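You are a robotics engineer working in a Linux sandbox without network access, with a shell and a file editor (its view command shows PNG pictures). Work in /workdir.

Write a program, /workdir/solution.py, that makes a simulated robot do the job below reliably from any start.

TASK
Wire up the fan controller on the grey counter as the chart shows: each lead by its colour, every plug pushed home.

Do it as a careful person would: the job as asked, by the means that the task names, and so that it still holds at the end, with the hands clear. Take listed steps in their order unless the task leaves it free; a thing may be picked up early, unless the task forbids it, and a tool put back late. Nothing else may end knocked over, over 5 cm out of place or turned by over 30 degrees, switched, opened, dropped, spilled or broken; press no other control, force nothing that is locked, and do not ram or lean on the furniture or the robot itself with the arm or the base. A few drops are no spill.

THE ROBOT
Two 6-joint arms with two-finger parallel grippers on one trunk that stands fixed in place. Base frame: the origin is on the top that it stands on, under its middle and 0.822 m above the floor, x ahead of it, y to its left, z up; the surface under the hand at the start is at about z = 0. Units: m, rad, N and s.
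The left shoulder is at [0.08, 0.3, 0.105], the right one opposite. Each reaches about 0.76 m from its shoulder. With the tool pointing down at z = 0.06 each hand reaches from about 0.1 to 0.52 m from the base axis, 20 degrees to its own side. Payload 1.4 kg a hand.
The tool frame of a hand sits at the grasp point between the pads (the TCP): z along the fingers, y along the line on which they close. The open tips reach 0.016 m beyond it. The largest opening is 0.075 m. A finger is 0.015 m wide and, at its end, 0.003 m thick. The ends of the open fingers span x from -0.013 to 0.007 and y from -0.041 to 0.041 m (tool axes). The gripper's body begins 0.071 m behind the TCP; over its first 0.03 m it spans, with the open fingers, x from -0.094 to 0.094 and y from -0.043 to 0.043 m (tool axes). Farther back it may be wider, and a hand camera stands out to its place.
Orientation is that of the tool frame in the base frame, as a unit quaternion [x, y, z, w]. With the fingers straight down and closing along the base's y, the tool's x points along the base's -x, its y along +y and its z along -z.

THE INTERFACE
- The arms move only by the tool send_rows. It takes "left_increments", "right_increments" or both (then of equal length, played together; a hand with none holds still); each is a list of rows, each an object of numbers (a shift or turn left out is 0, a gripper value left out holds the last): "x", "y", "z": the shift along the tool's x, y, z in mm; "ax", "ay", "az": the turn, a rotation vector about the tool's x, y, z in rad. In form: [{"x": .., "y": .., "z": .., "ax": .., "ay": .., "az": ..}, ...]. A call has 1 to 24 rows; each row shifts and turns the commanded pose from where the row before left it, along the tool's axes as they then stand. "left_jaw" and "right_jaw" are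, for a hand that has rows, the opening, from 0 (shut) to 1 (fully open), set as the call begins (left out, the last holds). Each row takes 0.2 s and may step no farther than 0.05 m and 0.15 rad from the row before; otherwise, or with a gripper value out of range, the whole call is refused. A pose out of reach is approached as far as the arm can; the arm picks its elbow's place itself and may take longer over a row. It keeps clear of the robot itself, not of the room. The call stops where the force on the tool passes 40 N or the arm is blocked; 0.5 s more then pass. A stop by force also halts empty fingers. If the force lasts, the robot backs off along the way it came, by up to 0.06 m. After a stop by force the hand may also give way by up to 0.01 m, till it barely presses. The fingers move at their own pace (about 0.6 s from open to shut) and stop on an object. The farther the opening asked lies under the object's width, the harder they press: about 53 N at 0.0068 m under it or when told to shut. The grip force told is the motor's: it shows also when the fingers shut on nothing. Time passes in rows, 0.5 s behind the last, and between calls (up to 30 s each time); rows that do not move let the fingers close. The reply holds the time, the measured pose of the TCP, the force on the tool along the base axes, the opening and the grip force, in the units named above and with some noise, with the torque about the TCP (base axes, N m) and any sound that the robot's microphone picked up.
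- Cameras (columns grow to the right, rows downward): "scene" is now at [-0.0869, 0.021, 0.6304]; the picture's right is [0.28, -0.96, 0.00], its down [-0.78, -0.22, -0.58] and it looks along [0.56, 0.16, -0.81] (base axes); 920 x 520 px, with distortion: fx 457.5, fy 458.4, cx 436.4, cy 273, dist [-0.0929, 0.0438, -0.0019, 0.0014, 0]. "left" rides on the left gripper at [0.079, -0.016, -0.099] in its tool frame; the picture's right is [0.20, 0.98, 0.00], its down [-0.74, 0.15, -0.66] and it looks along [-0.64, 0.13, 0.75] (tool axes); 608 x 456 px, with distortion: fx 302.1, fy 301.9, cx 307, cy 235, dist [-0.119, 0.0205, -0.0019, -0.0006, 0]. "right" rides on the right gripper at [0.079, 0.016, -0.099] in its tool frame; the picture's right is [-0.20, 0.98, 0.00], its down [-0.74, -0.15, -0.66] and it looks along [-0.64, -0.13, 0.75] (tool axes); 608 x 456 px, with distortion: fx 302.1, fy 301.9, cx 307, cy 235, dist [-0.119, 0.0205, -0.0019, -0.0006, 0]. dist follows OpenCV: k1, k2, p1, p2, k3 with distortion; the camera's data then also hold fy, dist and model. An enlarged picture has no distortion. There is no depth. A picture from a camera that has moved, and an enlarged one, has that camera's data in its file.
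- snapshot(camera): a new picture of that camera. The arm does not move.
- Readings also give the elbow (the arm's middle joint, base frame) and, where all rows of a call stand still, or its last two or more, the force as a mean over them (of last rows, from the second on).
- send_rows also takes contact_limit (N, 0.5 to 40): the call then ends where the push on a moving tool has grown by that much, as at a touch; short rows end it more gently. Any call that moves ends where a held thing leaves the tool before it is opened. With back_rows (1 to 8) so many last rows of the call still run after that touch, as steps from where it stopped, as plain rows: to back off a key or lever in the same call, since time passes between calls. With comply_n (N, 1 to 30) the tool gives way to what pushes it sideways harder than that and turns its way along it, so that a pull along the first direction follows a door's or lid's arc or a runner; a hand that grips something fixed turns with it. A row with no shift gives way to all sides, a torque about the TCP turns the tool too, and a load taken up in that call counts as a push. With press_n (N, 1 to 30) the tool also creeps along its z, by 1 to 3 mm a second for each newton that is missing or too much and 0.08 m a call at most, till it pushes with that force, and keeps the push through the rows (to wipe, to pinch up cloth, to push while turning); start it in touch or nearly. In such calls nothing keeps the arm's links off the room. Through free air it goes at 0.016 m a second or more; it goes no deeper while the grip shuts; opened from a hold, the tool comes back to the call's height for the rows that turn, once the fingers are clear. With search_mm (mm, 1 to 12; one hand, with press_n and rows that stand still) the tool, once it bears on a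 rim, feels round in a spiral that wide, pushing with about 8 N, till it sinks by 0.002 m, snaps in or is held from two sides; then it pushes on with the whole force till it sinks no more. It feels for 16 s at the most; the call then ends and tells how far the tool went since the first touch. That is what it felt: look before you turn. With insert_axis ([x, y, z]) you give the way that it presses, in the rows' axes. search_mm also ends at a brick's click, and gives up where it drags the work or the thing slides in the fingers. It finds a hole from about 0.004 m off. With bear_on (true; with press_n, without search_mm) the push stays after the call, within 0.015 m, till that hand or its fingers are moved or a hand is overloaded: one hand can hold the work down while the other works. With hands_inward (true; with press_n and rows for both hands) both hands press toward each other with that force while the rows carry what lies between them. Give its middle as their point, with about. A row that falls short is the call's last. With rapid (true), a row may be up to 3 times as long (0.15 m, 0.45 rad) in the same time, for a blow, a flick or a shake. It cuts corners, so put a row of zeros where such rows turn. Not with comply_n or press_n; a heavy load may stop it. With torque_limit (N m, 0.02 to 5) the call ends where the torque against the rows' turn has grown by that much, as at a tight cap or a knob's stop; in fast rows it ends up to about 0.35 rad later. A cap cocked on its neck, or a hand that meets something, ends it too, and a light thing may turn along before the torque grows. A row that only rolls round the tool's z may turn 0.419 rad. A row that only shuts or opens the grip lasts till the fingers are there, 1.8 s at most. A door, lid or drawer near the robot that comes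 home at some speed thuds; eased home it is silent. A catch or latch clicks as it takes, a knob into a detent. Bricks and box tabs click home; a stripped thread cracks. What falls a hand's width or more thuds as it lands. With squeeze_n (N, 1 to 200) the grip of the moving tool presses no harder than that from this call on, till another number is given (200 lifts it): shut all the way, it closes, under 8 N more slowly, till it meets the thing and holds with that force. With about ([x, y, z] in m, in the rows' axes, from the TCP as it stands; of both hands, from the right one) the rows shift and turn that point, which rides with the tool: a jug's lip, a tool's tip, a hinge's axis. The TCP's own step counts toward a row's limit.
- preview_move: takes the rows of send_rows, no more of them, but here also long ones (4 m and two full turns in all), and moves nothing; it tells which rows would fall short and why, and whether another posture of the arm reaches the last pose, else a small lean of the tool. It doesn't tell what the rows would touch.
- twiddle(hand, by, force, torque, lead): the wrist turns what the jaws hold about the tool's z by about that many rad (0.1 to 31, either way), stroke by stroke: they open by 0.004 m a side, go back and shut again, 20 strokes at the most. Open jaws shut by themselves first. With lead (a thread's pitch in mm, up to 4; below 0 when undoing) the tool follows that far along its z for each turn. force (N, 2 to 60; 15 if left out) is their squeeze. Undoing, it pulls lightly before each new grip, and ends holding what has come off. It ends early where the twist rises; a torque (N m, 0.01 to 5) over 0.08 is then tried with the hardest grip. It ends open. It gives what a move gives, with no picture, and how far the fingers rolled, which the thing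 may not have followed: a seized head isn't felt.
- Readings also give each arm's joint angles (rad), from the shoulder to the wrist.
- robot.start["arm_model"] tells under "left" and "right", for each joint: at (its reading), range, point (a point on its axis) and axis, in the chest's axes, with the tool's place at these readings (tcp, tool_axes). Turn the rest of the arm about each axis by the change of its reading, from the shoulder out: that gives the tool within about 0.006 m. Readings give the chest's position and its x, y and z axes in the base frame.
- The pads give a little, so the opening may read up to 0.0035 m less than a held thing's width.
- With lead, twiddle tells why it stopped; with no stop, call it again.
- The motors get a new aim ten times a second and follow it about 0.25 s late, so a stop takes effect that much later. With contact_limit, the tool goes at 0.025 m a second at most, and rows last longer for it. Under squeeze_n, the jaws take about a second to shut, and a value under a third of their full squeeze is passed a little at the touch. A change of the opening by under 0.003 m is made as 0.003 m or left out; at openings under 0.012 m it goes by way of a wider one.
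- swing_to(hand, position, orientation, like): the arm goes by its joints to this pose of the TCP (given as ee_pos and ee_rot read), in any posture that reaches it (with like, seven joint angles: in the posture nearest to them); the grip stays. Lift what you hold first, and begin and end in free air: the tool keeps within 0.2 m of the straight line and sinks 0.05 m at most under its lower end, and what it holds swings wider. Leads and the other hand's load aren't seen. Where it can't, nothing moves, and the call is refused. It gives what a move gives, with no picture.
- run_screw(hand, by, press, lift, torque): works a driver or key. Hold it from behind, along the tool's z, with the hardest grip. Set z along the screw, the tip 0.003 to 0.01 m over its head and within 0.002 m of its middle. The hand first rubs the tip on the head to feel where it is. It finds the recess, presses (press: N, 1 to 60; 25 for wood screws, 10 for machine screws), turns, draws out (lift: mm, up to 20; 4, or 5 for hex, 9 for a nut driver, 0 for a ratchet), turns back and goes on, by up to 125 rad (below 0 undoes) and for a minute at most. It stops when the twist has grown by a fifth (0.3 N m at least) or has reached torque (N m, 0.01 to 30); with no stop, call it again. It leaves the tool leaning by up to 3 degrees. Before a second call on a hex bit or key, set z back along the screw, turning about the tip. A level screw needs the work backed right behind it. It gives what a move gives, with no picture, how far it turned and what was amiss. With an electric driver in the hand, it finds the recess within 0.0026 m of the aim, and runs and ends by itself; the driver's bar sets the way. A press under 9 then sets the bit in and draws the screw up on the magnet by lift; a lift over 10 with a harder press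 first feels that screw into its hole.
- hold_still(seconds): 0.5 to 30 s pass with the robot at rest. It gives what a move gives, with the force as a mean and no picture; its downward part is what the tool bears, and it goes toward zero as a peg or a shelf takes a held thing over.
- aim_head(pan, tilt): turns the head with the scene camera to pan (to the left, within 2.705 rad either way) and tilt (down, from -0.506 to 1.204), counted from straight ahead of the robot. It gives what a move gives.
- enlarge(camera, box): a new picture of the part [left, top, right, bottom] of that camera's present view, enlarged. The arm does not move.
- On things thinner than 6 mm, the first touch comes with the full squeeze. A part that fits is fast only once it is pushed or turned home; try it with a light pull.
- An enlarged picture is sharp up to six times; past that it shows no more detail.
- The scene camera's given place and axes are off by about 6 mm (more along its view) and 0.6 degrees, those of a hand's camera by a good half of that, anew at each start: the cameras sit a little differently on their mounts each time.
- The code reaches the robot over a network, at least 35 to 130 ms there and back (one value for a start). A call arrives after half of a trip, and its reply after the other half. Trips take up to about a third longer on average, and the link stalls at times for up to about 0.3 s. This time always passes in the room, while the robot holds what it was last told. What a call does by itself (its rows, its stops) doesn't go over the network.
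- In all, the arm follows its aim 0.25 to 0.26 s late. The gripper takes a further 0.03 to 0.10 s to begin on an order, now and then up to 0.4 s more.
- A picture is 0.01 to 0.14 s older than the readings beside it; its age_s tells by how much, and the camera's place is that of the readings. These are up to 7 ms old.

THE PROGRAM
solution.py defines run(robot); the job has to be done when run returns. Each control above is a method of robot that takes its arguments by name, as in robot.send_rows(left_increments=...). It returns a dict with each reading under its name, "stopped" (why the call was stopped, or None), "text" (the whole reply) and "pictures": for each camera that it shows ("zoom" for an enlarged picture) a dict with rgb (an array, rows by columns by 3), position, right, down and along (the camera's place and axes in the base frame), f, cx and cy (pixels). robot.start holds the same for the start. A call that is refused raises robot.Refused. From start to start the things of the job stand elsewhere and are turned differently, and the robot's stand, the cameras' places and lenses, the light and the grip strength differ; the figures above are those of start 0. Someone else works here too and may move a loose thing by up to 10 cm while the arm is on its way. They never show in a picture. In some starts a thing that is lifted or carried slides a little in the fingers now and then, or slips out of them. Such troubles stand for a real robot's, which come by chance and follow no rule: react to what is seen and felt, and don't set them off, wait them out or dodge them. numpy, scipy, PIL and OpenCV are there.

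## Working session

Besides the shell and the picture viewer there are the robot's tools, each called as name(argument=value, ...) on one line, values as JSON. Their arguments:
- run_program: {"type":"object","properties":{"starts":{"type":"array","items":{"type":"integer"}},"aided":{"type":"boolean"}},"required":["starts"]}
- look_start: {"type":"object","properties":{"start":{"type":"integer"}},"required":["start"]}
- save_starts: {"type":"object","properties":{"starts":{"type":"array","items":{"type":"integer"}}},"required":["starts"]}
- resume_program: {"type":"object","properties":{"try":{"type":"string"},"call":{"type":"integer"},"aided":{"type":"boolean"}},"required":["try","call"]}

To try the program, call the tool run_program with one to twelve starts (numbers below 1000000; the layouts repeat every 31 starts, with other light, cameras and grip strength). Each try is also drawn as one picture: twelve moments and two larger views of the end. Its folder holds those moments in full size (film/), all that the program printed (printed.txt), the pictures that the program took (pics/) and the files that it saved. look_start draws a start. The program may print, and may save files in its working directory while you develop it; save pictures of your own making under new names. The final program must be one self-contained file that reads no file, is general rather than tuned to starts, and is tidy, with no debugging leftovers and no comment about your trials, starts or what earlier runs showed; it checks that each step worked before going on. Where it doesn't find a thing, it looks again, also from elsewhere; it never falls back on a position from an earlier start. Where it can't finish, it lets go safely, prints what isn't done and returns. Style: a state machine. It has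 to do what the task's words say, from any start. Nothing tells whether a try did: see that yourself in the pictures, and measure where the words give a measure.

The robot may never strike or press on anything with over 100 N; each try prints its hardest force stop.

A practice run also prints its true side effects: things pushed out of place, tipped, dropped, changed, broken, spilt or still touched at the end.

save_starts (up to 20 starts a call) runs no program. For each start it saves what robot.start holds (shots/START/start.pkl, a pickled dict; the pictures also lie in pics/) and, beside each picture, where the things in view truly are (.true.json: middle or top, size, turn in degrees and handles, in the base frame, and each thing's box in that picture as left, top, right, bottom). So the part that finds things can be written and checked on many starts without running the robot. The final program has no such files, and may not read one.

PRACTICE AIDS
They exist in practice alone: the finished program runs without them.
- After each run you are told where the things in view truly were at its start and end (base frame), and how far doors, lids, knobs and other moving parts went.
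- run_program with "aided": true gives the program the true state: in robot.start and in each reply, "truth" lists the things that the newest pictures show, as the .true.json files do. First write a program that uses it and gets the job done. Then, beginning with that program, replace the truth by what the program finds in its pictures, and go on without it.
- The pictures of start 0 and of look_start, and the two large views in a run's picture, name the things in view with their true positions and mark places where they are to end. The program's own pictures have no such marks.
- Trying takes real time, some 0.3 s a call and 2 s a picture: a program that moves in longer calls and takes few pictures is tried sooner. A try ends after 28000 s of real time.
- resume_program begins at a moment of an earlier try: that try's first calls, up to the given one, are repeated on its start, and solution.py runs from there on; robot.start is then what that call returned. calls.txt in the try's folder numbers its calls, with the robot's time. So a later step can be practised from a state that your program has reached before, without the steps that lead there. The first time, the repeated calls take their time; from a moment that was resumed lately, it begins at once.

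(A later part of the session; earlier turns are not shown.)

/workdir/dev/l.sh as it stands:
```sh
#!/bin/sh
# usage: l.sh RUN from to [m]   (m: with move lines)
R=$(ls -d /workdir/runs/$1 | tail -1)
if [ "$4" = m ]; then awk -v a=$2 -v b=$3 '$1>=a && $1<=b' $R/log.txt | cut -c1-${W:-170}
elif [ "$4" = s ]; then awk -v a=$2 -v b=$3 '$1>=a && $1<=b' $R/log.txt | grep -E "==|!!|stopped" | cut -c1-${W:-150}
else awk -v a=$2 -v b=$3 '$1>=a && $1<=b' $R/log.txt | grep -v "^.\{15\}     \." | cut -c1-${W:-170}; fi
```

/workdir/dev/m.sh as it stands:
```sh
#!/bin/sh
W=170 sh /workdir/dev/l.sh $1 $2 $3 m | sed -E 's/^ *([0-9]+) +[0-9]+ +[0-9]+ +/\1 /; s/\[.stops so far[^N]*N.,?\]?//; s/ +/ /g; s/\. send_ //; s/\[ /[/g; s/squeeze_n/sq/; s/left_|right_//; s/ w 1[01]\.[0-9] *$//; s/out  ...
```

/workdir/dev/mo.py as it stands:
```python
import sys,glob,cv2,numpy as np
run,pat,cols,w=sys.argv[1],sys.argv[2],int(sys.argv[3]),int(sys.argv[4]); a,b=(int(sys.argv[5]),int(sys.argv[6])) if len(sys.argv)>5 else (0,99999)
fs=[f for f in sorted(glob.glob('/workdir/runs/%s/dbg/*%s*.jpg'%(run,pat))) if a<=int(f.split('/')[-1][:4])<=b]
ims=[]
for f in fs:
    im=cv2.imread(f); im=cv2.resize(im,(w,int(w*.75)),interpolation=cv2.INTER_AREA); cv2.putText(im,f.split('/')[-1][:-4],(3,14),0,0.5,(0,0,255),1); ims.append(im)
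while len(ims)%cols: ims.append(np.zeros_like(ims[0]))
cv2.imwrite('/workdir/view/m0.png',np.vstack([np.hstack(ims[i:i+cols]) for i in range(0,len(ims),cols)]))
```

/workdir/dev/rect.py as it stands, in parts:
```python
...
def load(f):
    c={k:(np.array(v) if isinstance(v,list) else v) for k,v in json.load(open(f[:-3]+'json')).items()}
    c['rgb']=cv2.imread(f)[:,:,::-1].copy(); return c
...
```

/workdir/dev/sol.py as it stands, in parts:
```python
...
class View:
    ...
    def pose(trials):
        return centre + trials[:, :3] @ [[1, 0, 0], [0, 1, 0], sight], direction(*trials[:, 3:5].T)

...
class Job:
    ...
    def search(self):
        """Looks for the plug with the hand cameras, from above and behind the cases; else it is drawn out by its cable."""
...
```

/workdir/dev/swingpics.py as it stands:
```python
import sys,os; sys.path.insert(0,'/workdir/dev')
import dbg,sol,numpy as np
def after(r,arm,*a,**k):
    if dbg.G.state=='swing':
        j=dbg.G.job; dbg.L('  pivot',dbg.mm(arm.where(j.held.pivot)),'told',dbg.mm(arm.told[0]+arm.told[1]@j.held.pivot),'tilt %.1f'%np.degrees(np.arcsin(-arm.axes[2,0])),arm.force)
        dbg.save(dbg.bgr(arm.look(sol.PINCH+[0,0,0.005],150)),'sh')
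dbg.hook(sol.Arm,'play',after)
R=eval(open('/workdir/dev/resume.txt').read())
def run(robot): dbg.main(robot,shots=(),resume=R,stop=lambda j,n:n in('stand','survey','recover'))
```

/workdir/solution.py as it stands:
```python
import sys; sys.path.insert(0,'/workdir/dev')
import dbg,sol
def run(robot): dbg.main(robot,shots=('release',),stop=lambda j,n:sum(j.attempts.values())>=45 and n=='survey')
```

```bash
cd /workdir && cat > /tmp/q10.py <<'E'
import sys,pickle,glob,re; sys.path.insert(0,'/workdir/dev')
import sol,numpy as np
out=[]
for run in sys.argv[1:]:
    R='/workdir/runs/%s'%run
    mv={}; ld={}
    for l in open(R+'/log.txt'):
        m=re.search(r'^ *(\d+) .* \. send_ .* p \[(.*?)\] F \[(.*?)\]',l)
        if m: mv[int(m[1])]=(np.array(m[2].split(),float),np.array(m[3].split(),float),l)
        m=re.search(r'^ *(\d+) .* lead \[(.*?)\]',l)
        if m: ld[int(m[1])]=np.array(m[2].split(),float)
    ds=[pickle.load(open(f,'rb')) for f in sorted(glob.glob(R+'/st/[0-9]*.pkl'),key=lambda f:int(f.split('/')[-1][:-4]))]
    for d,e in zip(ds,ds[1:]):
        if d['state']=='swing':
            j=d['job']; top,inw,first,last=j['fixture']; h=e['job']['held']; lost=h.pose[3]==j['held'].pose[3]
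            ks=[k for k in sorted(mv) if d['calls']<k<=e['calls']]
            i=[k for k in ks if "'squeeze_n': 2," in mv[k][2]][0]
            ks=[k for k in ks if k>=i]
            P=np.array([mv[k][0]@inw for k in ks]); F=np.array([mv[k][1]@inw for k in ks])
            gone=[n for n,k in enumerate(ks) if 'left the tool' in mv[k][2]]
            out.append((lost,'%2s:%4d %s%s %3d %2d>%s lead %s F %s %d/%d>%d/%d'%(run[9:],d['calls'],j['colour'][:3],d['hand'][0],np.degrees(j['held'].angle),round(np.degrees(last)),'L%s'%gone if lost else '%+3d'%round(np.degrees(h.angle-last)),' '.join('%2.0f'%ld[k][0] for k in ks if k in ld),' '.join('%2.0f'%-v for v in F[2:6]),*(j['held'].pose[:2]*1000).round(),*(h.pose[:2]*1000).round())))
print('\n'.join(o[1] for o in sorted(out,key=lambda o:o[0])))
E
python /tmp/q10.py 053_start7 053_start10 053_start18 053_start2 053_start4
```

```text
 7:  93 redl  89 17> +9 lead -3 -0  2  4  5 F  2  0  0  1 21/-1>24/-6
 7: 170 redr  82 29> +3 lead -3 -2 -0 -0  1 F  1 -0  1  2 19/5>17/0
 7: 248 blul  55 17> +1 lead  5  5  6  5  5 F  2  2  1  1 21/-6>24/-6
 7: 318 blul  62 24> +6 lead 11 12 14 15 15 F  3  3  3  3 21/3>21/0
 7: 429 whil  99 17>+18 lead 14 16 18 21 25 F  1  1  2  2 18/0>19/-5
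 7: 505 whil  83 17>+14 lead  5  8  9 11 13 F  1  1  1  2 23/-3>25/-5
 7: 672 whil  61 17> -1 lead  0 -0 -1 -1 -0 F -0  1  1  1 20/-6>23/-6
 7: 751 grel 100 17>+15 lead  8 11 12 15 16 F  0  1  3  2 20/1>19/-6
 7: 855 grel  67 17> +8 lead 13 13 14 15 16 F  0  1  1  1 21/-4>24/-6
 7: 928 yell  59 17> +2 lead  8  7  8  9  9 F  0  1  0  1 21/-7>25/-6
 7:1059 yell  63 17> +2 lead 18 19 20 20 21 F  1  1  1  1 19/-5>23/-7
 7:1212 orar  66 18> +7 lead 10 12 10  9  9 F  3  1  1  1 20/-4>24/-6
 7:1426 orar  96 17>+14 lead 10  9 10 13 13 F  2  1  2  1 21/1>19/-3
 7:1710 orar  83 17>+20 lead -9 -6 -2  1  2 F  1  4  4  3 24/-1>24/-3
10: 138 redl  88 17>+12 lead -0  0  2  3  4 F  0  2  2  3 21/-2>24/-7
10: 209 redr  88 44> +1 lead  1  2  2  3  4 F  4  4  5  5 21/-3>23/-5
10: 233 redr  44 33> +1 lead  8  9 10 10 10 F  3  3  3  4 23/-4>24/-5
10: 311 blul  56 17> +2 lead  9 12  8  7  7 F  3  2  1  1 21/-5>24/-5
10: 425 blul  69 17>+12 lead  6  9 13 16 17 F  3  4  4  5 20/-1>21/-5
10: 795 whil  57 17> +5 lead  4  6  8  9  9 F  2  3  3  4 22/-6>24/-6
10:1056 grel  57 17>+11 lead 10 10 10 12 12 F  1  2  2  2 21/-6>23/-7
10:1128 grel  69 17>+19 lead  2  7 10 13  9 F  2  4  5  4 19/-1>21/-7
10:1199 yell  75 17> +2 lead  6  4  5  6  4 F  1  2  1  2 19/-5>24/-7
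10:1265 yell  58 18>+14 lead  0  4  5  7  6 F  3  3  4  4 20/-6>19/-9
10:1854 whil  66 17>+13 lead 16 25 26 27 28 F  5  5  2  3 24/-4>25/-5
18: 105 redl  82 17>+12 lead  0  3  5  7  7 F  2  1  3  2 20/-2>24/-7
18: 269 redr  94 23> +2 lead 13 14 14 14 16 F  1 -0  1  1 20/-1>22/-4
18: 345 blul  58 17> +1 lead  4  5  6  5  3 F  3  3  2  1 20/-6>25/-9
18: 447 blul  81 17> +4 lead 19 21 21 22 21 F  1  1  0  1 22/-1>22/-2
18: 557 whil  51 17> +4 lead  6  6  7  6  7 F  0  1  2  2 23/-4>26/-5
18: 660 whil  74 17>+12 lead  5  5  7 10 11 F  1  0  1  2 22/3>18/3
18: 734 grel 102 17>+16 lead  7  6  8 11 14 F  1  1  2  2 21/0>22/-5
18: 808 grel  69 17>+18 lead 21 22 25 26 27 F  2  2  3  4 17/-1>18/-4
18: 835 grel  35 17>+16 lead 19 20 23 25 27 F  3  4  4  5 19/-5>19/-6
18:1032 yell  64 17> +2 lead 14 14 14 14 15 F  2  1  1  1 18/-8>23/-8
18:1231 yell  65 17>+13 lead 18 21 26 28 29 F  3  3  3  4 20/7>15/2
18:1349 orar  61 17>+14 lead  7  8  6  6  6 F  2  2  1  2 19/-3>22/-9
18:1419 orar  79 17> +7 lead  4  6  9 12 11 F  2  3  3  3 20/-1>22/-7
 2:  46 redl  77 17>+16 lead  8  8  9 10 12 F  1  2  0  1 21/-4>25/-7
 2: 116 redl  57 30> +4 lead  3  6  6  6  6 F  3  3  3  4 19/-3>22/-6
 2: 199 blul  61 17> +2 lead  6  6  5  5  6 F  2  0  1  1 20/-5>23/-7
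 2: 268 blul  80 18>+11 lead  9 10 12 12 13 F  2  3  1  3 20/-5>24/-7
 2: 373 whil  97 17>+14 lead 16 18 19 22 24 F  0 -0  1  2 22/-1>22/-4
 2: 497 whil  49 17> +1 lead -2 -0  0 -1  0 F  2  1  1  2 20/-3>21/-4
 2: 586 grel 101 17>+17 lead 10 10 12 15 18 F  0 -0  2  2 20/0>20/-6
 2: 692 grel  60 17> +3 lead 13 14 14 14 15 F  1  1  1  2 21/-6>24/-6
 2: 768 yell  61 17> +3 lead 10 11 10 11 12 F  2 -0  1  3 20/-6>24/-7
 2: 872 yell  59 18> +2 lead 21 21 19 18 19 F  1  1  1  0 20/-7>24/-8
 4:  96 redl  76 17>+14 lead -1  3  5  7  8 F  2  1  3  4 20/0>20/-6
 4: 166 redl  78 27> +8 lead  5  8 11 13 14 F  1  1  2  3 17/2>17/-4
 4: 258 blul  63 17> -6 lead  7  7  6  7  6 F  1  1  2  1 18/-6>24/-8
 4: 333 blul  66 17> +6 lead  6  8 11 12 13 F  1  2  3  3 17/-6>23/-10
 4: 497 whil  87 17>+14 lead 17 18 20 23 25 F  1  1  1  1 24/-2>25/-3
 4: 678 whil  70 17> +2 lead 18 19 20 22 22 F -1 -0  1  0 20/-4>23/-5
 4: 767 grel  67 17>+13 lead 13 12 12 14 14 F  1  1  0  1 21/-3>24/-9
 4: 840 grel  62 17>+22 lead  5  7 10 14 19 F  2  3  5  6 19/-3>20/-5
 4: 929 yell  89 17> +3 lead  7  6  6  7  7 F  1  1  1  1 18/-1>22/-7
 7:  47 redl  57 17>L[5] lead  5  7 10  8 -0 F  3  1  4 -1 22/-4>22/-4
 7: 455 whil  36 17>L[4] lead  8 11 13  5  4 F  3  3  1  0 19/-6>19/-6
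 7:1158 orar  57 18>L[5] lead  5  8 10  4  0 F  2  3 -0  0 19/-5>19/-5
 7:1349 orar  98 17>L[5] lead 10 11 12 15  4 F  2  2  4 -0 19/-1>19/-1
 7:1507 orar  78 23>L[4] lead  7  7 10  6  6 F  1  3 -1  0 15/-9>15/-9
 7:1583 orar  91 17>L[5] lead  4  2  2  3  0 F  1 -1  1 -0 18/1>18/1
 7:1661 orar  69 17>L[3] lead  4  5 -2 -0  0 F  2  1 -0 -0 19/-3>19/-3
10:  82 redl  67 17>L[5] lead  5  6  4  4 -1 F  1  1  1  1 20/-2>20/-2
10: 379 blul  65 17>L[5] lead 14 17 19 22  9 F  3  3  4 -0 18/-5>18/-5
10: 534 whil  75 17>L[5] lead 13 14 16 18 10 F  1  2  2 -0 20/-2>20/-2
10: 886 whil  77 17>L[3] lead -6 -0 -14 -12 -12 F  1 -2 -2 -1 21/-1>21/-1
10: 966 whil  83 17>L[3] lead -0  7 -4 -1 -2 F  1 -0 -2 -2 22/1>22/1
10:1012 grel  64 17>L[4] lead 15 19 22  8 10 F -0  1 -2 -2 22/-3>22/-3
18:  56 redl  79 17>L[4] lead  6  8  8  3  4 F  0 -0 -1 -1 22/-3>22/-3
18: 189 redr  59 17>L[5] lead -10 -7 -4 -2 -14 F  2 -0  2 -2 19/-3>19/-3
 4:  48 redl  75 17>L[5] lead  2  4  6  5 -2 F  1  1  2 -1 19/-3>19/-3
```

```bash
cd /workdir && for a in "053_start7 47 59" "053_start7 1583 1594" "053_start10 886 897" "053_start4 48 59"; do echo $a; sh dev/m.sh $a | grep -v lead | cut -c1-100; done
```

```text
053_start7 47 59
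47 l 8 p [317.3 -25.7 52.4] F [0.6 0.3 -0.3]
47 == swing red controller POWER left
48 l 3 p [316.2 -18.8 48. ] F [1.1 -1.9 -0.2]
49 l 3 p [317.7 -12.7 51.3] F [0.6 -1.2 -0.1]
50 l 3 p [319. -9.4 52.9] F [1.4 -2.7 -0.4]
51 l 2 p [319.1 -11.5 53.9] F [-1.5 1.8 -0.5]
52 l 4 {'sq': 2, 'jaw': 0.0} p [319.2 -11.4 53.1] F [-0.9 1. -1.4]
53 l 4 p [320.8 -9.8 57.1] F [0.2 -1.4 -0.9]
54 l 5 p [320.9 -3. 62.2] F [1. -2.7 0.3]
55 l 4 p [319.8 0.4 64. ] F [-0.4 -1.2 0. ]
56 l 3 p [318.6 6.4 65.4] F [1.6 -3.6 -0.2]
57 l 2 p [315.2 14.8 64.7] F [-0.4 0.8 -0.8] w 0.0 ['stopped in row 2 (left hand): the held thing le
58 l 4 {'sq': 200, 'jaw': 0.0} p [314.8 15.1 64.8] F [-0.3 0.8 0. ] w 0.0 
59 l 1 p [314.6 1.1 66. ] F [-0.2 1.2 -0.7] w 0.0 
053_start7 1583 1594
1583 r 7 p [519.2 -315. 40.1] F [-0.6 0.1 0.6]
1583 == swing orange grill LIGHT right
1584 r 3 p [516.4 -308.5 36. ] F [0.5 -0.3 -0.6]
1585 r 3 p [515.8 -301.1 34.8] F [1.3 -0.4 0.2]
1586 r 3 p [514.2 -295.6 34.3] F [0.6 -1. -0.5]
1587 r 3 p [511.8 -294.1 37.3] F [0.1 -3.8 -0.4]
1588 r 2 p [510.8 -295.3 37. ] F [1.3 -0.3 1.3]
1589 r 4 {'sq': 2, 'jaw': 0.0} p [510.8 -294.9 36.7] F [-0.2 -1.6 -0.7]
1590 r 6 p [511.4 -290.4 47.2] F [-1.3 -2. 0.2]
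1591 r 5 p [508.5 -280.6 50.2] F [-0.9 -1.2 -1.1]
1592 r 4 p [509.5 -278.8 58.6] F [-0.2 0.6 -1.3]
1593 r 3 p [506.7 -277.4 58.2] F [-1.2 -1.4 -0.4]
1594 r 3 p [505.1 -271.9 58.6] F [-2.4 -0.3 -0.4] w 0.0 ['stopped in row 3 (right hand): the held th
053_start10 886 897
886 l 8 p [443.3 333.4 47.9] F [-0.5 0.4 -0.2]
886 == swing white buzzer ALARM left
887 l 3 p [437.3 333.5 45. ] F [2. 0.4 0. ]
888 l 3 p [431.5 333.6 47.6] F [0.5 -0.1 0.1]
889 l 3 p [429.6 334.7 51.3] F [3.5 -0.1 -0.4]
890 l 2 p [431.6 333.9 50.3] F [-0.6 0. -0.1]
891 l 4 {'sq': 2, 'jaw': 0.0} p [431.8 334.1 50.1] F [-0.7 0.8 -0.6]
892 l 5 p [431.6 334.6 60.4] F [1.1 -0.1 0.1]
893 l 6 p [423.7 334.6 61.7] F [1.2 -0.4 0.2]
894 l 4 p [402.4 334.3 58.5] F [-1.7 -0.2 -0.7] w 0.0 ['stopped in row 4 (left hand): the held thing
895 l 6 p [415. 333.8 65.6] F [-2. 0.3 0. ] w 0.0 
896 l 2 p [412.6 334.8 65.4] F [-1.3 -0.4 -0.3] w 0.0 
897 l 4 {'sq': 200, 'jaw': 0.0} p [412.4 334.8 65.5] F [-0.8 -0.1 -1. ] w 0.0 
053_start4 48 59
48 l 7 p [322.7 67.4 52.9] F [-0.6 -0.3 1.8]
48 == swing red controller POWER left
49 l 3 p [324.1 74.6 49.2] F [0.4 0.3 -0.2]
50 l 3 p [326.4 81. 50. ] F [2.1 0. 0. ]
51 l 3 p [326.9 88.3 50.1] F [1.2 -0.7 -0.7]
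52 l 3 p [327.9 90.1 53. ] F [0.9 -3.1 -1.5]
53 l 2 p [325.9 87.9 52.3] F [-0.3 -0.2 0.6]
54 l 4 {'sq': 2, 'jaw': 0.0} p [325.8 87.8 52.1] F [-1. -0.1 -0.2]
55 l 5 p [329. 92.1 60.9] F [-0.6 -0.9 -0.6]
56 l 4 p [328.6 97.9 63.9] F [-0.6 -1.2 0.3]
57 l 3 p [328.5 100.2 66.6] F [-1. -1.3 -0.4]
58 l 3 p [328.1 105.6 66.5] F [-2.7 -2.1 -0.1]
59 l 2 p [325.8 111.9 67.7] F [-0.9 0.8 -0.1] w 0.0 ['stopped in row 2 (left hand): the held thing l
```

```bash
cd /workdir; head -c 600 runs/053_start7/calls.txt; ls runs/053_start7
```

```text
1 2.6 s send_rows
2 2.7 s enlarge
3 3.7 s send_rows
4 3.7 s enlarge
5 8.1 s send_rows
6 10.7 s send_rows
7 10.8 s enlarge
8 11.7 s send_rows
9 11.8 s enlarge
10 15.0 s send_rows
11 16.1 s aim_head
12 16.2 s snapshot
13 16.3 s enlarge
14 16.4 s enlarge
15 16.4 s enlarge
16 16.5 s enlarge
17 17.5 s enlarge
18 17.6 s enlarge
19 17.7 s enlarge
20 17.8 s enlarge
21 26.6 s send_rows
22 29.4 s send_rows
23 29.5 s enlarge
24 31.4 s send_rows
25 31.5 s enlarge
26 32.8 s send_rows
27 33.5 s send_rows
28 34.3 s send_rows
29 35.1 s send_rows
30 36.0 s send_rows
31 36.8 s send_rows
32 36.8 s enlarge
33 38.calls.txt
dbg
film
film.png
fits
log.txt
pics
printed.txt
solution.py
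st
```

```bash
cd /workdir && cp dev/swingpics.py solution.py && echo "('053_start7',47)" > dev/resume.txt
```

```text
(no output)
```

resume_program(try="053_start7", call=47)

```text
start 7: the program ran to its end; ended at 75 s after 27 calls; force stops 0; side effects: red lead a is still touched; red lead is still touched; picture: runs/054_start7/film.png
truly, at the start (base frame, m): yellow lead middle [0.427, 0.486, 0.002]; yellow plug middle [0.412, 0.354, 0.006], turned -177.0 degrees; yellow plug middle [0.456, 0.356, 0.006], turned 3.0 degrees; green lead middle [0.192, -0.169, 0.002]; green plug middle [0.232, -0.042, 0.006], turned 153.0 degrees; green plug middle [0.271, -0.062, 0.006], turned -27.0 degrees; white lead middle [0.421, -0.191, 0.002]; white plug middle [0.394, -0.06, 0.006], turned -178.0 degrees; white plug middle [0.438, -0.058, 0.006], turned 2.0 degrees; blue lead middle [0.203, 0.485, 0.002]; blue plug middle [0.247, 0.362, 0.006], turned -151.0 degrees; blue plug middle [0.286, 0.383, 0.006], turned -151.0 degrees; red lead middle [0.262, 0.164, 0.002]; red plug middle [0.229, 0.04, 0.006], turned 169.0 degrees; red plug middle [0.273, 0.032, 0.006], turned 167.0 degrees; orange lead middle [0.356, -0.254, 0.002]
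truly, at the end (base frame, m): yellow lead middle [0.427, 0.486, 0.002]; yellow plug middle [0.412, 0.354, 0.006], turned -177.0 degrees; yellow plug middle [0.456, 0.356, 0.006], turned 3.0 degrees; green lead middle [0.192, -0.169, 0.002]; green plug middle [0.232, -0.042, 0.006], turned 153.0 degrees; green plug middle [0.271, -0.062, 0.006], turned -27.0 degrees; white lead middle [0.421, -0.191, 0.002]; white plug middle [0.394, -0.06, 0.006], turned -178.0 degrees; blue lead middle [0.203, 0.485, 0.002]; blue plug middle [0.286, 0.383, 0.006], turned -151.0 degrees; red lead middle [0.36, 0.042, 0.067]; red plug middle [0.315, -0.003, 0.077], turned 96.0 degrees; red plug middle [0.248, 0.013, 0.01], turned -25.0 degrees; orange lead middle [0.356, -0.254, 0.002]; orange plug middle [0.305, -0.134, 0.006], turned -166.0 degrees; orange plug middle [0.347, -0.123, 0.006], turned 14.0 degrees
dev stop
calls 74 time 74.8
```

```bash
cd /workdir && echo "('053_start4',48)" > dev/resume.txt
```

```text
(no output)
```

resume_program(try="053_start4", call=48)

```text
start 4: the program ran to its end; ended at 74 s after 28 calls; force stops 0; side effects: none; picture: runs/055_start4/film.png
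truly, at the start (base frame, m): yellow lead middle [0.448, 0.578, 0.002]; yellow plug middle [0.375, 0.466, 0.006], turned 156.0 degrees; yellow plug middle [0.415, 0.448, 0.006], turned -24.0 degrees; green lead middle [0.13, -0.005, 0.002]; green plug middle [0.117, 0.128, 0.006], turned 176.0 degrees; green plug middle [0.161, 0.125, 0.006], turned -4.0 degrees; white lead middle [0.416, -0.151, 0.002]; white plug middle [0.402, -0.019, 0.006], turned 177.0 degrees; white plug middle [0.446, -0.021, 0.006], turned -3.0 degrees; blue lead middle [0.185, 0.512, 0.002]; blue plug middle [0.157, 0.383, 0.006], turned 177.0 degrees; blue plug middle [0.201, 0.382, 0.006], turned 177.0 degrees; red lead middle [0.269, 0.232, 0.002]; red plug middle [0.221, 0.114, 0.006], turned 159.0 degrees; red plug middle [0.262, 0.099, 0.006], turned 158.0 degrees; orange lead middle [0.336, -0.144, 0.002]
truly, at the end (base frame, m): yellow lead middle [0.448, 0.578, 0.002]; yellow plug middle [0.375, 0.466, 0.006], turned 156.0 degrees; yellow plug middle [0.415, 0.448, 0.006], turned -24.0 degrees; green lead middle [0.13, -0.005, 0.002]; green plug middle [0.117, 0.128, 0.006], turned 176.0 degrees; green plug middle [0.161, 0.125, 0.006], turned -4.0 degrees; white lead middle [0.416, -0.151, 0.002]; white plug middle [0.402, -0.019, 0.006], turned 177.0 degrees; white plug middle [0.446, -0.021, 0.006], turned -3.0 degrees; blue lead middle [0.185, 0.512, 0.002]; blue plug middle [0.157, 0.383, 0.006], turned 177.0 degrees; blue plug middle [0.201, 0.382, 0.006], turned 177.0 degrees; red lead middle [0.311, 0.17, 0.046]; red plug middle [0.328, 0.093, 0.015], turned -160.0 degrees; red plug middle [0.254, 0.066, 0.006], turned -21.0 degrees; orange lead middle [0.336,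 -0.144, 0.002]
red lead, controller POWER: the plug has left the fingers
dev stop
calls 76 time 73.9
```

```bash
cd /workdir && ls -d runs/05[45]*; for r in 054_start7 055_start4; do grep -E "pivot|held|left the" runs/$r/log.txt | cut -c1-130; done; python dev/mo.py 054_start7 sh 6 280; cp view/m0.png view/m1.png; python dev/mo.py 055_start4 sh 6 280; python -c "
import cv2,numpy as np
cv2.imwrite('view/m0.png',np.vstack([cv2.imread('view/m1.png'),cv2.imread('view/m0.png')]))"
```

```text
runs/054_start7
runs/055_start4
  48   59   25   pivot [315.8 -27.7  37.4] told [337.4 -30.6  53.3] tilt 20.3 [ 1.4 -1.9 -0.8]
  50   60   27   pivot [317.5 -20.7  41.7] told [337.5 -23.6  56.3] tilt 20.5 [ 1.3 -0.8 -0.6]
  52   62   28   pivot [319.2 -18.4  43.1] told [337.6 -16.6  56.3] tilt 21.5 [ 1.3 -2.3  0.3]
  54   63   30   pivot [319.  -20.4  43.9] told [337.6 -21.6  56.3] tilt 21.4 [-1.7  1.6 -0.5]
  56   64   31   pivot [319.3 -20.4  43.8] told [337.6 -21.6  56.3] tilt 21.4 [-1.4  1.4  0. ]
  58   66   33   pivot [320.8 -18.1  49.3] told [337.5 -14.   60.9] tilt 20.9 [-0.6  0.6 -1. ]
  60   67   35   pivot [320.7 -12.6  49.4] told [336.1  -5.   63.5] tilt 20.5 [ 0.1 -2.5 -0.7]
  62   69   36   pivot [319.8  -7.2  54.1] told [334.8   1.8  68.2] tilt 20.1 [-0.5 -2.  -1.5]
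  64   70   38   pivot [319.2  -3.8  56. ] told [334.4   5.5  68.7] tilt 19.4 [ 0.9 -3.3  0.5]
  66   71   39   pivot [319.3  -2.6  55.5] told [334.7   7.5  67.6] tilt 19.1 [ 0.8 -3.4  0.7]
  68   72   41   pivot [319.   -2.2  55.4] told [334.7   7.5  67.6] tilt 19.0 [ 0.4 -2.2 -1.1]
  70   73   42   pivot [315.9  -5.9  55.9] told [334.5  -4.5  67.6] tilt 17.3 [-0.7  1.3 -0.7]
  72   75   43   pivot [317.5  -6.7  87.8] told [334.5  -4.5 102.6] tilt 16.9 [-0.3  0.9 -0.2]
  74   75   44   held 1.11 [24.3 -5.4  0. ] [23.5  0.   0.3]
  49   57   30   pivot [323.8  62.2  42.6] told [337.7  58.5  52.5] tilt 34.7 [ 0.5 -0.7 -0.2]
  51   58   31   pivot [327.   69.2  44.4] told [337.7  65.5  54.1] tilt 34.7 [ 1.6 -0.4 -0.4]
  53   59   33   pivot [327.3  76.1  43.4] told [337.7  72.5  53.8] tilt 34.6 [ 1.3 -0.6  0.2]
  55   60   34   pivot [327.8  77.5  46.8] told [337.7  79.5  54.5] tilt 36.2 [ 1.7 -2.2 -0.4]
  57   61   36   pivot [325.8  75.9  45.8] told [337.7  74.5  54.5] tilt 35.7 [-0.6  0.2  0.4]
  59   63   38   pivot [326.   76.2  45.5] told [337.7  74.5  54.5] tilt 35.8 [ 0.8 -0.8  0.3]
  61   65   40   pivot [329.3  79.8  53.9] told [339.6  82.   60.7] tilt 31.3 [ 0.2 -1.2 -0.1]
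  63   66   41   pivot [328.   87.   55.6] told [338.1  90.2  62.4] tilt 26.8 [-0.8 -0.7 -0.6]
  65   68   43   pivot [328.2  90.   57.9] told [337.9  94.6  64.7] tilt 23.5 [-0.9 -1.8 -0.5]
  67   69   45   pivot [328.3  91.8  58.8] told [337.6  98.7  65.4] tilt 21.1 [-1.3 -0.8  0.9]
  69   70   47      . send_ l 3  p [325.9 113.7  66.7] F [-0.9  0.7 -0.4] w 0.0 ['stopped in row 3 (left hand): the held thing lef
  69   70   47   pivot [326.  104.2  56.8] told [337.1 102.7  65.3] tilt 16.7 [-0.9  0.7 -0.4]
  71   72   48   pivot [326. 104.  57.] told [337.1 102.7  65.3] tilt 16.8 [ 0.4  0.9 -0.3]
  73   72   48   pivot [324.5  92.3  57.6] told [337.1  90.7  65.3] tilt 16.9 [-1.5  0.4  0.2]
  75   74   49   pivot [326.9  90.   89.3] told [337.1  90.7 100.3] tilt 17.1 [ 1.2  0.5 -0.4]
  76   74   50 !! Setback the plug has left the fingers
```

View /workdir/view/m0.png

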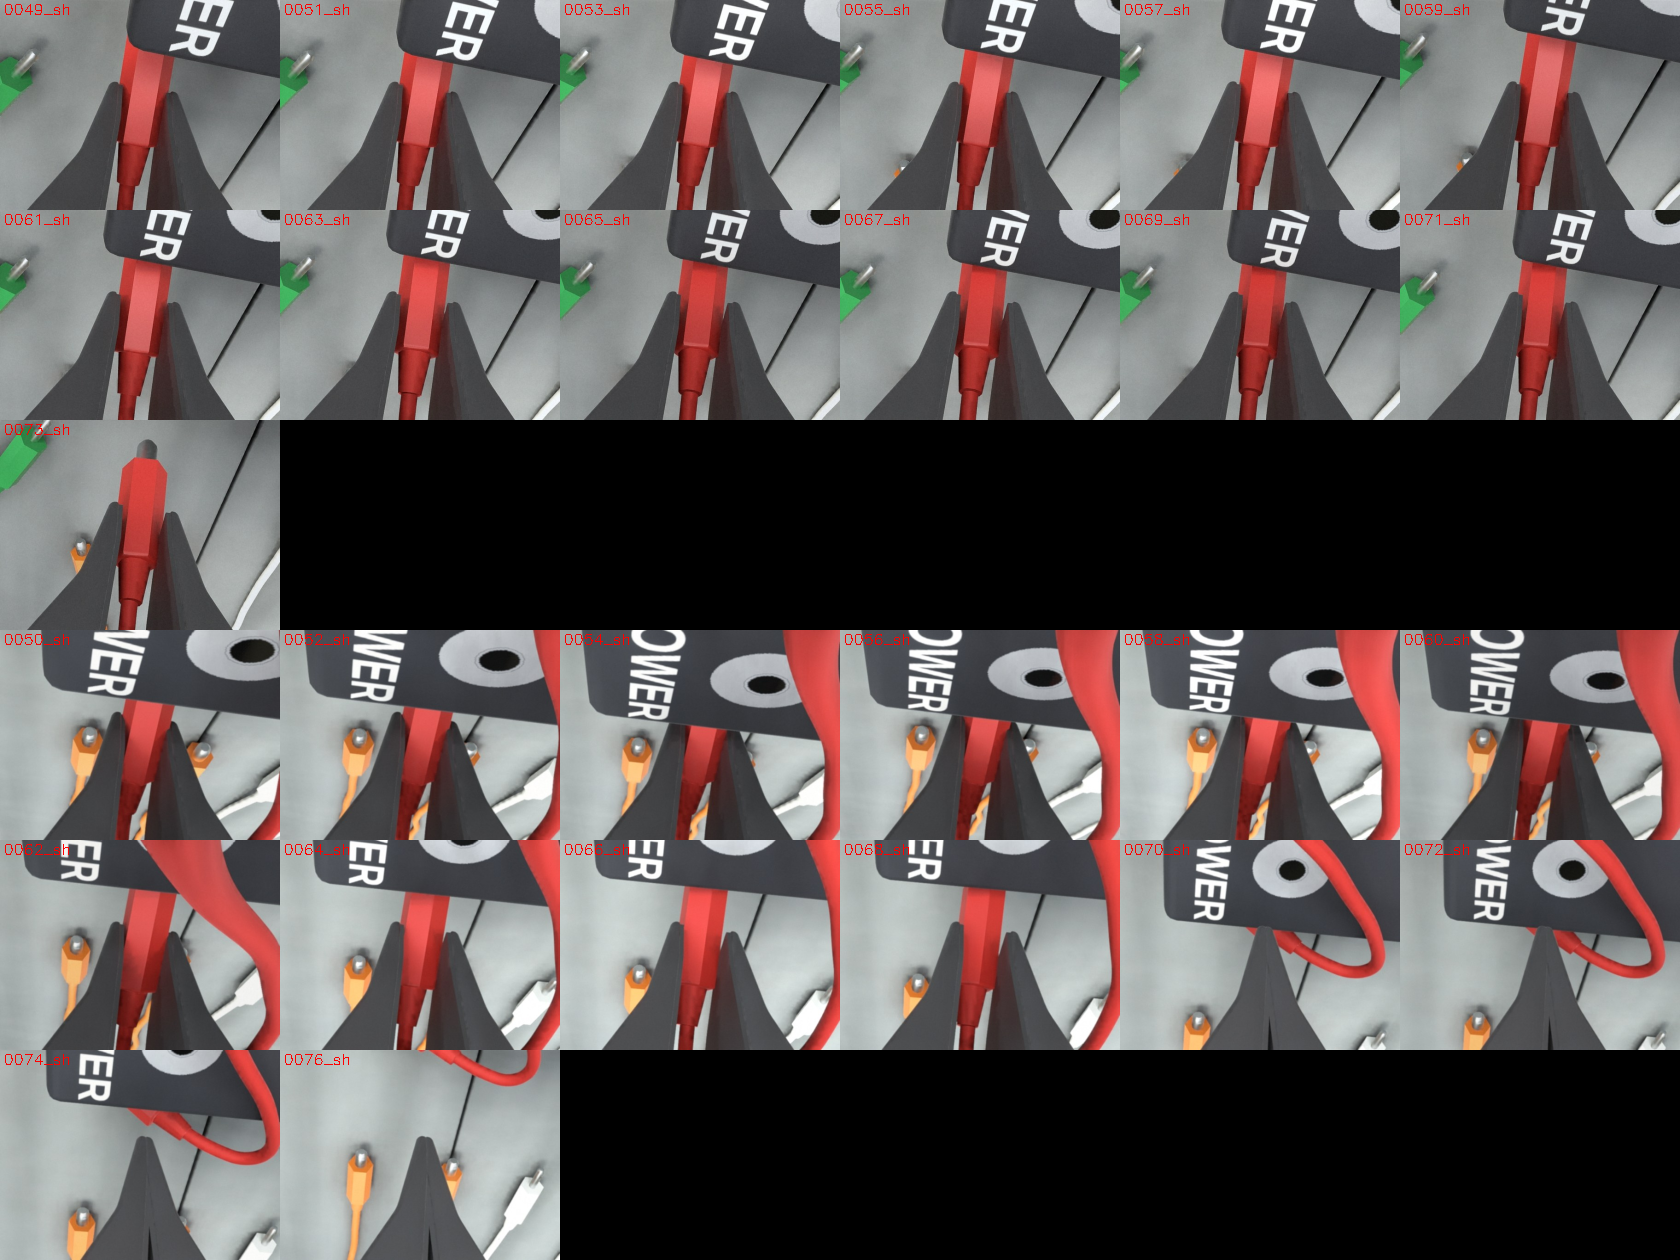

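```bash
cd /workdir && grep -n -A9 "^def held_pose" dev/parts/20_vision.py
```

```text
351:def held_pose(trials):
352-    """Front face centre and axis (tool frame) of a plug in the fingers, from reach, offset, side, angle and slew."""
353-    reach, offset, side, angle, slew = trials.T[:5]
354-    axes = unit(np.stack([np.sin(angle), slew, np.cos(angle)], axis=-1))
355-    across = np.stack([np.cos(angle), 0 * angle, -np.sin(angle)], axis=-1)
356-    return PINCH + reach[:, None] * axes + offset[:, None] * across + side[:, None] * [0, 1, 0], axes
357-
358-
359-def foreshortened(view, pose, turns):
360-    """Poses of a held plug that are turned toward or away from the camera, with its front edge the same in the picture."""
```

```bash
cd /workdir && cat > /tmp/q15.py <<'E'
import sys,pickle,glob,re
import numpy as np
for run in sys.argv[1:]:
    L=[l for l in open('/workdir/runs/%s/log.txt'%run) if '. send_' in l]
    out=[]
    for i,l in enumerate(L):
        if "'squeeze_n': 2," in l:
            w=[float(re.search(r' w ([-\d.]+)',x)[1]) for x in L[i-1:i+7]]
            out.append('%s: %s'%(l.split()[0],' '.join('%.1f'%v for v in w)))
    print(run); print('\n'.join(' | '.join(out[i:i+3]) for i in range(0,len(out),3)))
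E
python /tmp/q15.py 053_start7 053_start10 053_start2
```

```text
053_start7
52: 10.6 11.5 11.5 11.5 11.5 11.5 0.0 0.0 | 99: 10.1 10.8 11.0 11.0 11.0 11.0 11.0 10.1 | 175: 10.1 10.8 10.8 11.0 11.0 11.0 11.0 10.1
254: 10.6 11.5 11.5 11.5 11.5 11.5 11.5 10.3 | 324: 10.1 10.8 10.8 10.8 10.8 10.8 11.0 10.1 | 434: 10.1 10.8 10.8 11.0 10.8 11.0 11.0 10.1
461: 10.1 10.8 10.8 10.8 10.8 0.0 0.0 0.0 | 510: 9.8 10.6 10.8 10.8 10.8 10.8 10.8 9.8 | 677: 10.1 10.8 10.8 10.8 10.8 10.8 10.8 10.1
755: 10.1 10.8 10.8 11.0 11.0 10.8 11.0 10.1 | 860: 10.1 10.8 10.8 11.0 10.8 10.8 10.8 10.1 | 933: 10.6 11.5 11.5 11.5 11.5 11.5 11.5 10.6
1065: 10.1 10.8 11.0 11.0 10.8 11.0 10.8 10.1 | 1164: 10.6 11.5 11.5 11.5 11.5 10.8 0.0 0.0 | 1218: 10.1 10.8 10.8 11.0 10.8 10.8 10.8 10.1
1355: 10.1 10.8 11.0 11.0 10.8 11.0 0.0 0.0 | 1432: 10.6 11.5 11.5 11.0 11.0 11.0 11.0 9.6 | 1513: 9.6 10.6 10.6 10.6 10.6 0.0 0.0 0.0
1589: 10.6 11.5 11.5 11.0 11.0 11.0 0.0 0.0 | 1667: 10.6 11.5 11.5 11.5 0.0 0.0 0.0 0.0 | 1716: 9.8 10.6 10.8 10.8 10.8 10.8 10.8 9.8
053_start10
88: 10.5 11.5 11.5 11.2 11.0 11.0 0.0 0.0 | 144: 10.3 11.0 11.0 11.0 11.0 11.0 11.0 10.0 | 214: 10.0 11.0 11.0 11.0 11.0 11.0 11.0 10.0
239: 10.0 10.7 11.0 11.0 11.0 11.0 11.0 10.0 | 316: 10.5 11.5 11.5 11.5 11.0 11.0 11.0 10.0 | 384: 10.0 11.0 11.0 11.0 11.0 11.0 0.0 0.0
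430: 10.0 11.0 11.0 11.0 11.0 11.0 11.0 10.0 | 540: 10.5 11.2 11.0 11.0 11.0 11.0 0.0 0.0 | 800: 10.0 10.7 11.0 11.0 11.0 11.0 11.0 10.0
891: 10.0 11.0 11.0 11.0 0.0 0.0 0.0 0.0 | 971: 10.0 11.0 11.0 11.0 0.0 0.0 0.0 0.0 | 1016: 10.5 11.5 11.5 11.5 11.2 0.0 0.0 0.0
1061: 10.5 11.5 11.5 11.0 11.0 11.0 11.0 10.0 | 1132: 10.0 11.0 11.0 11.0 11.0 11.0 11.0 10.0 | 1204: 10.5 11.5 11.5 11.0 11.0 11.0 11.0 10.0
1269: 10.0 11.0 11.0 11.0 11.0 11.0 11.0 10.0 | 1859: 9.7 10.5 10.5 10.7 10.7 10.7 10.7 9.7
053_start2
52: 10.4 11.2 11.4 11.0 11.0 11.0 11.0 9.9 | 121: 10.1 10.8 10.8 10.8 10.8 10.8 10.8 10.1 | 204: 10.6 11.6 11.6 11.2 11.0 11.0 11.0 10.1
273: 10.1 10.8 10.8 11.0 11.0 11.0 10.8 10.1 | 378: 10.1 10.8 10.8 11.0 11.0 10.8 10.8 10.1 | 502: 10.1 10.8 10.8 10.8 10.8 10.8 10.8 10.1
591: 10.1 10.8 10.8 11.0 11.0 10.8 11.0 10.1 | 698: 10.1 10.8 10.8 10.8 10.8 10.8 10.8 10.1 | 774: 10.6 11.6 11.6 11.6 11.6 11.6 11.6 10.6
878: 10.1 10.8 10.8 11.0 10.8 10.8 10.8 10.1
```

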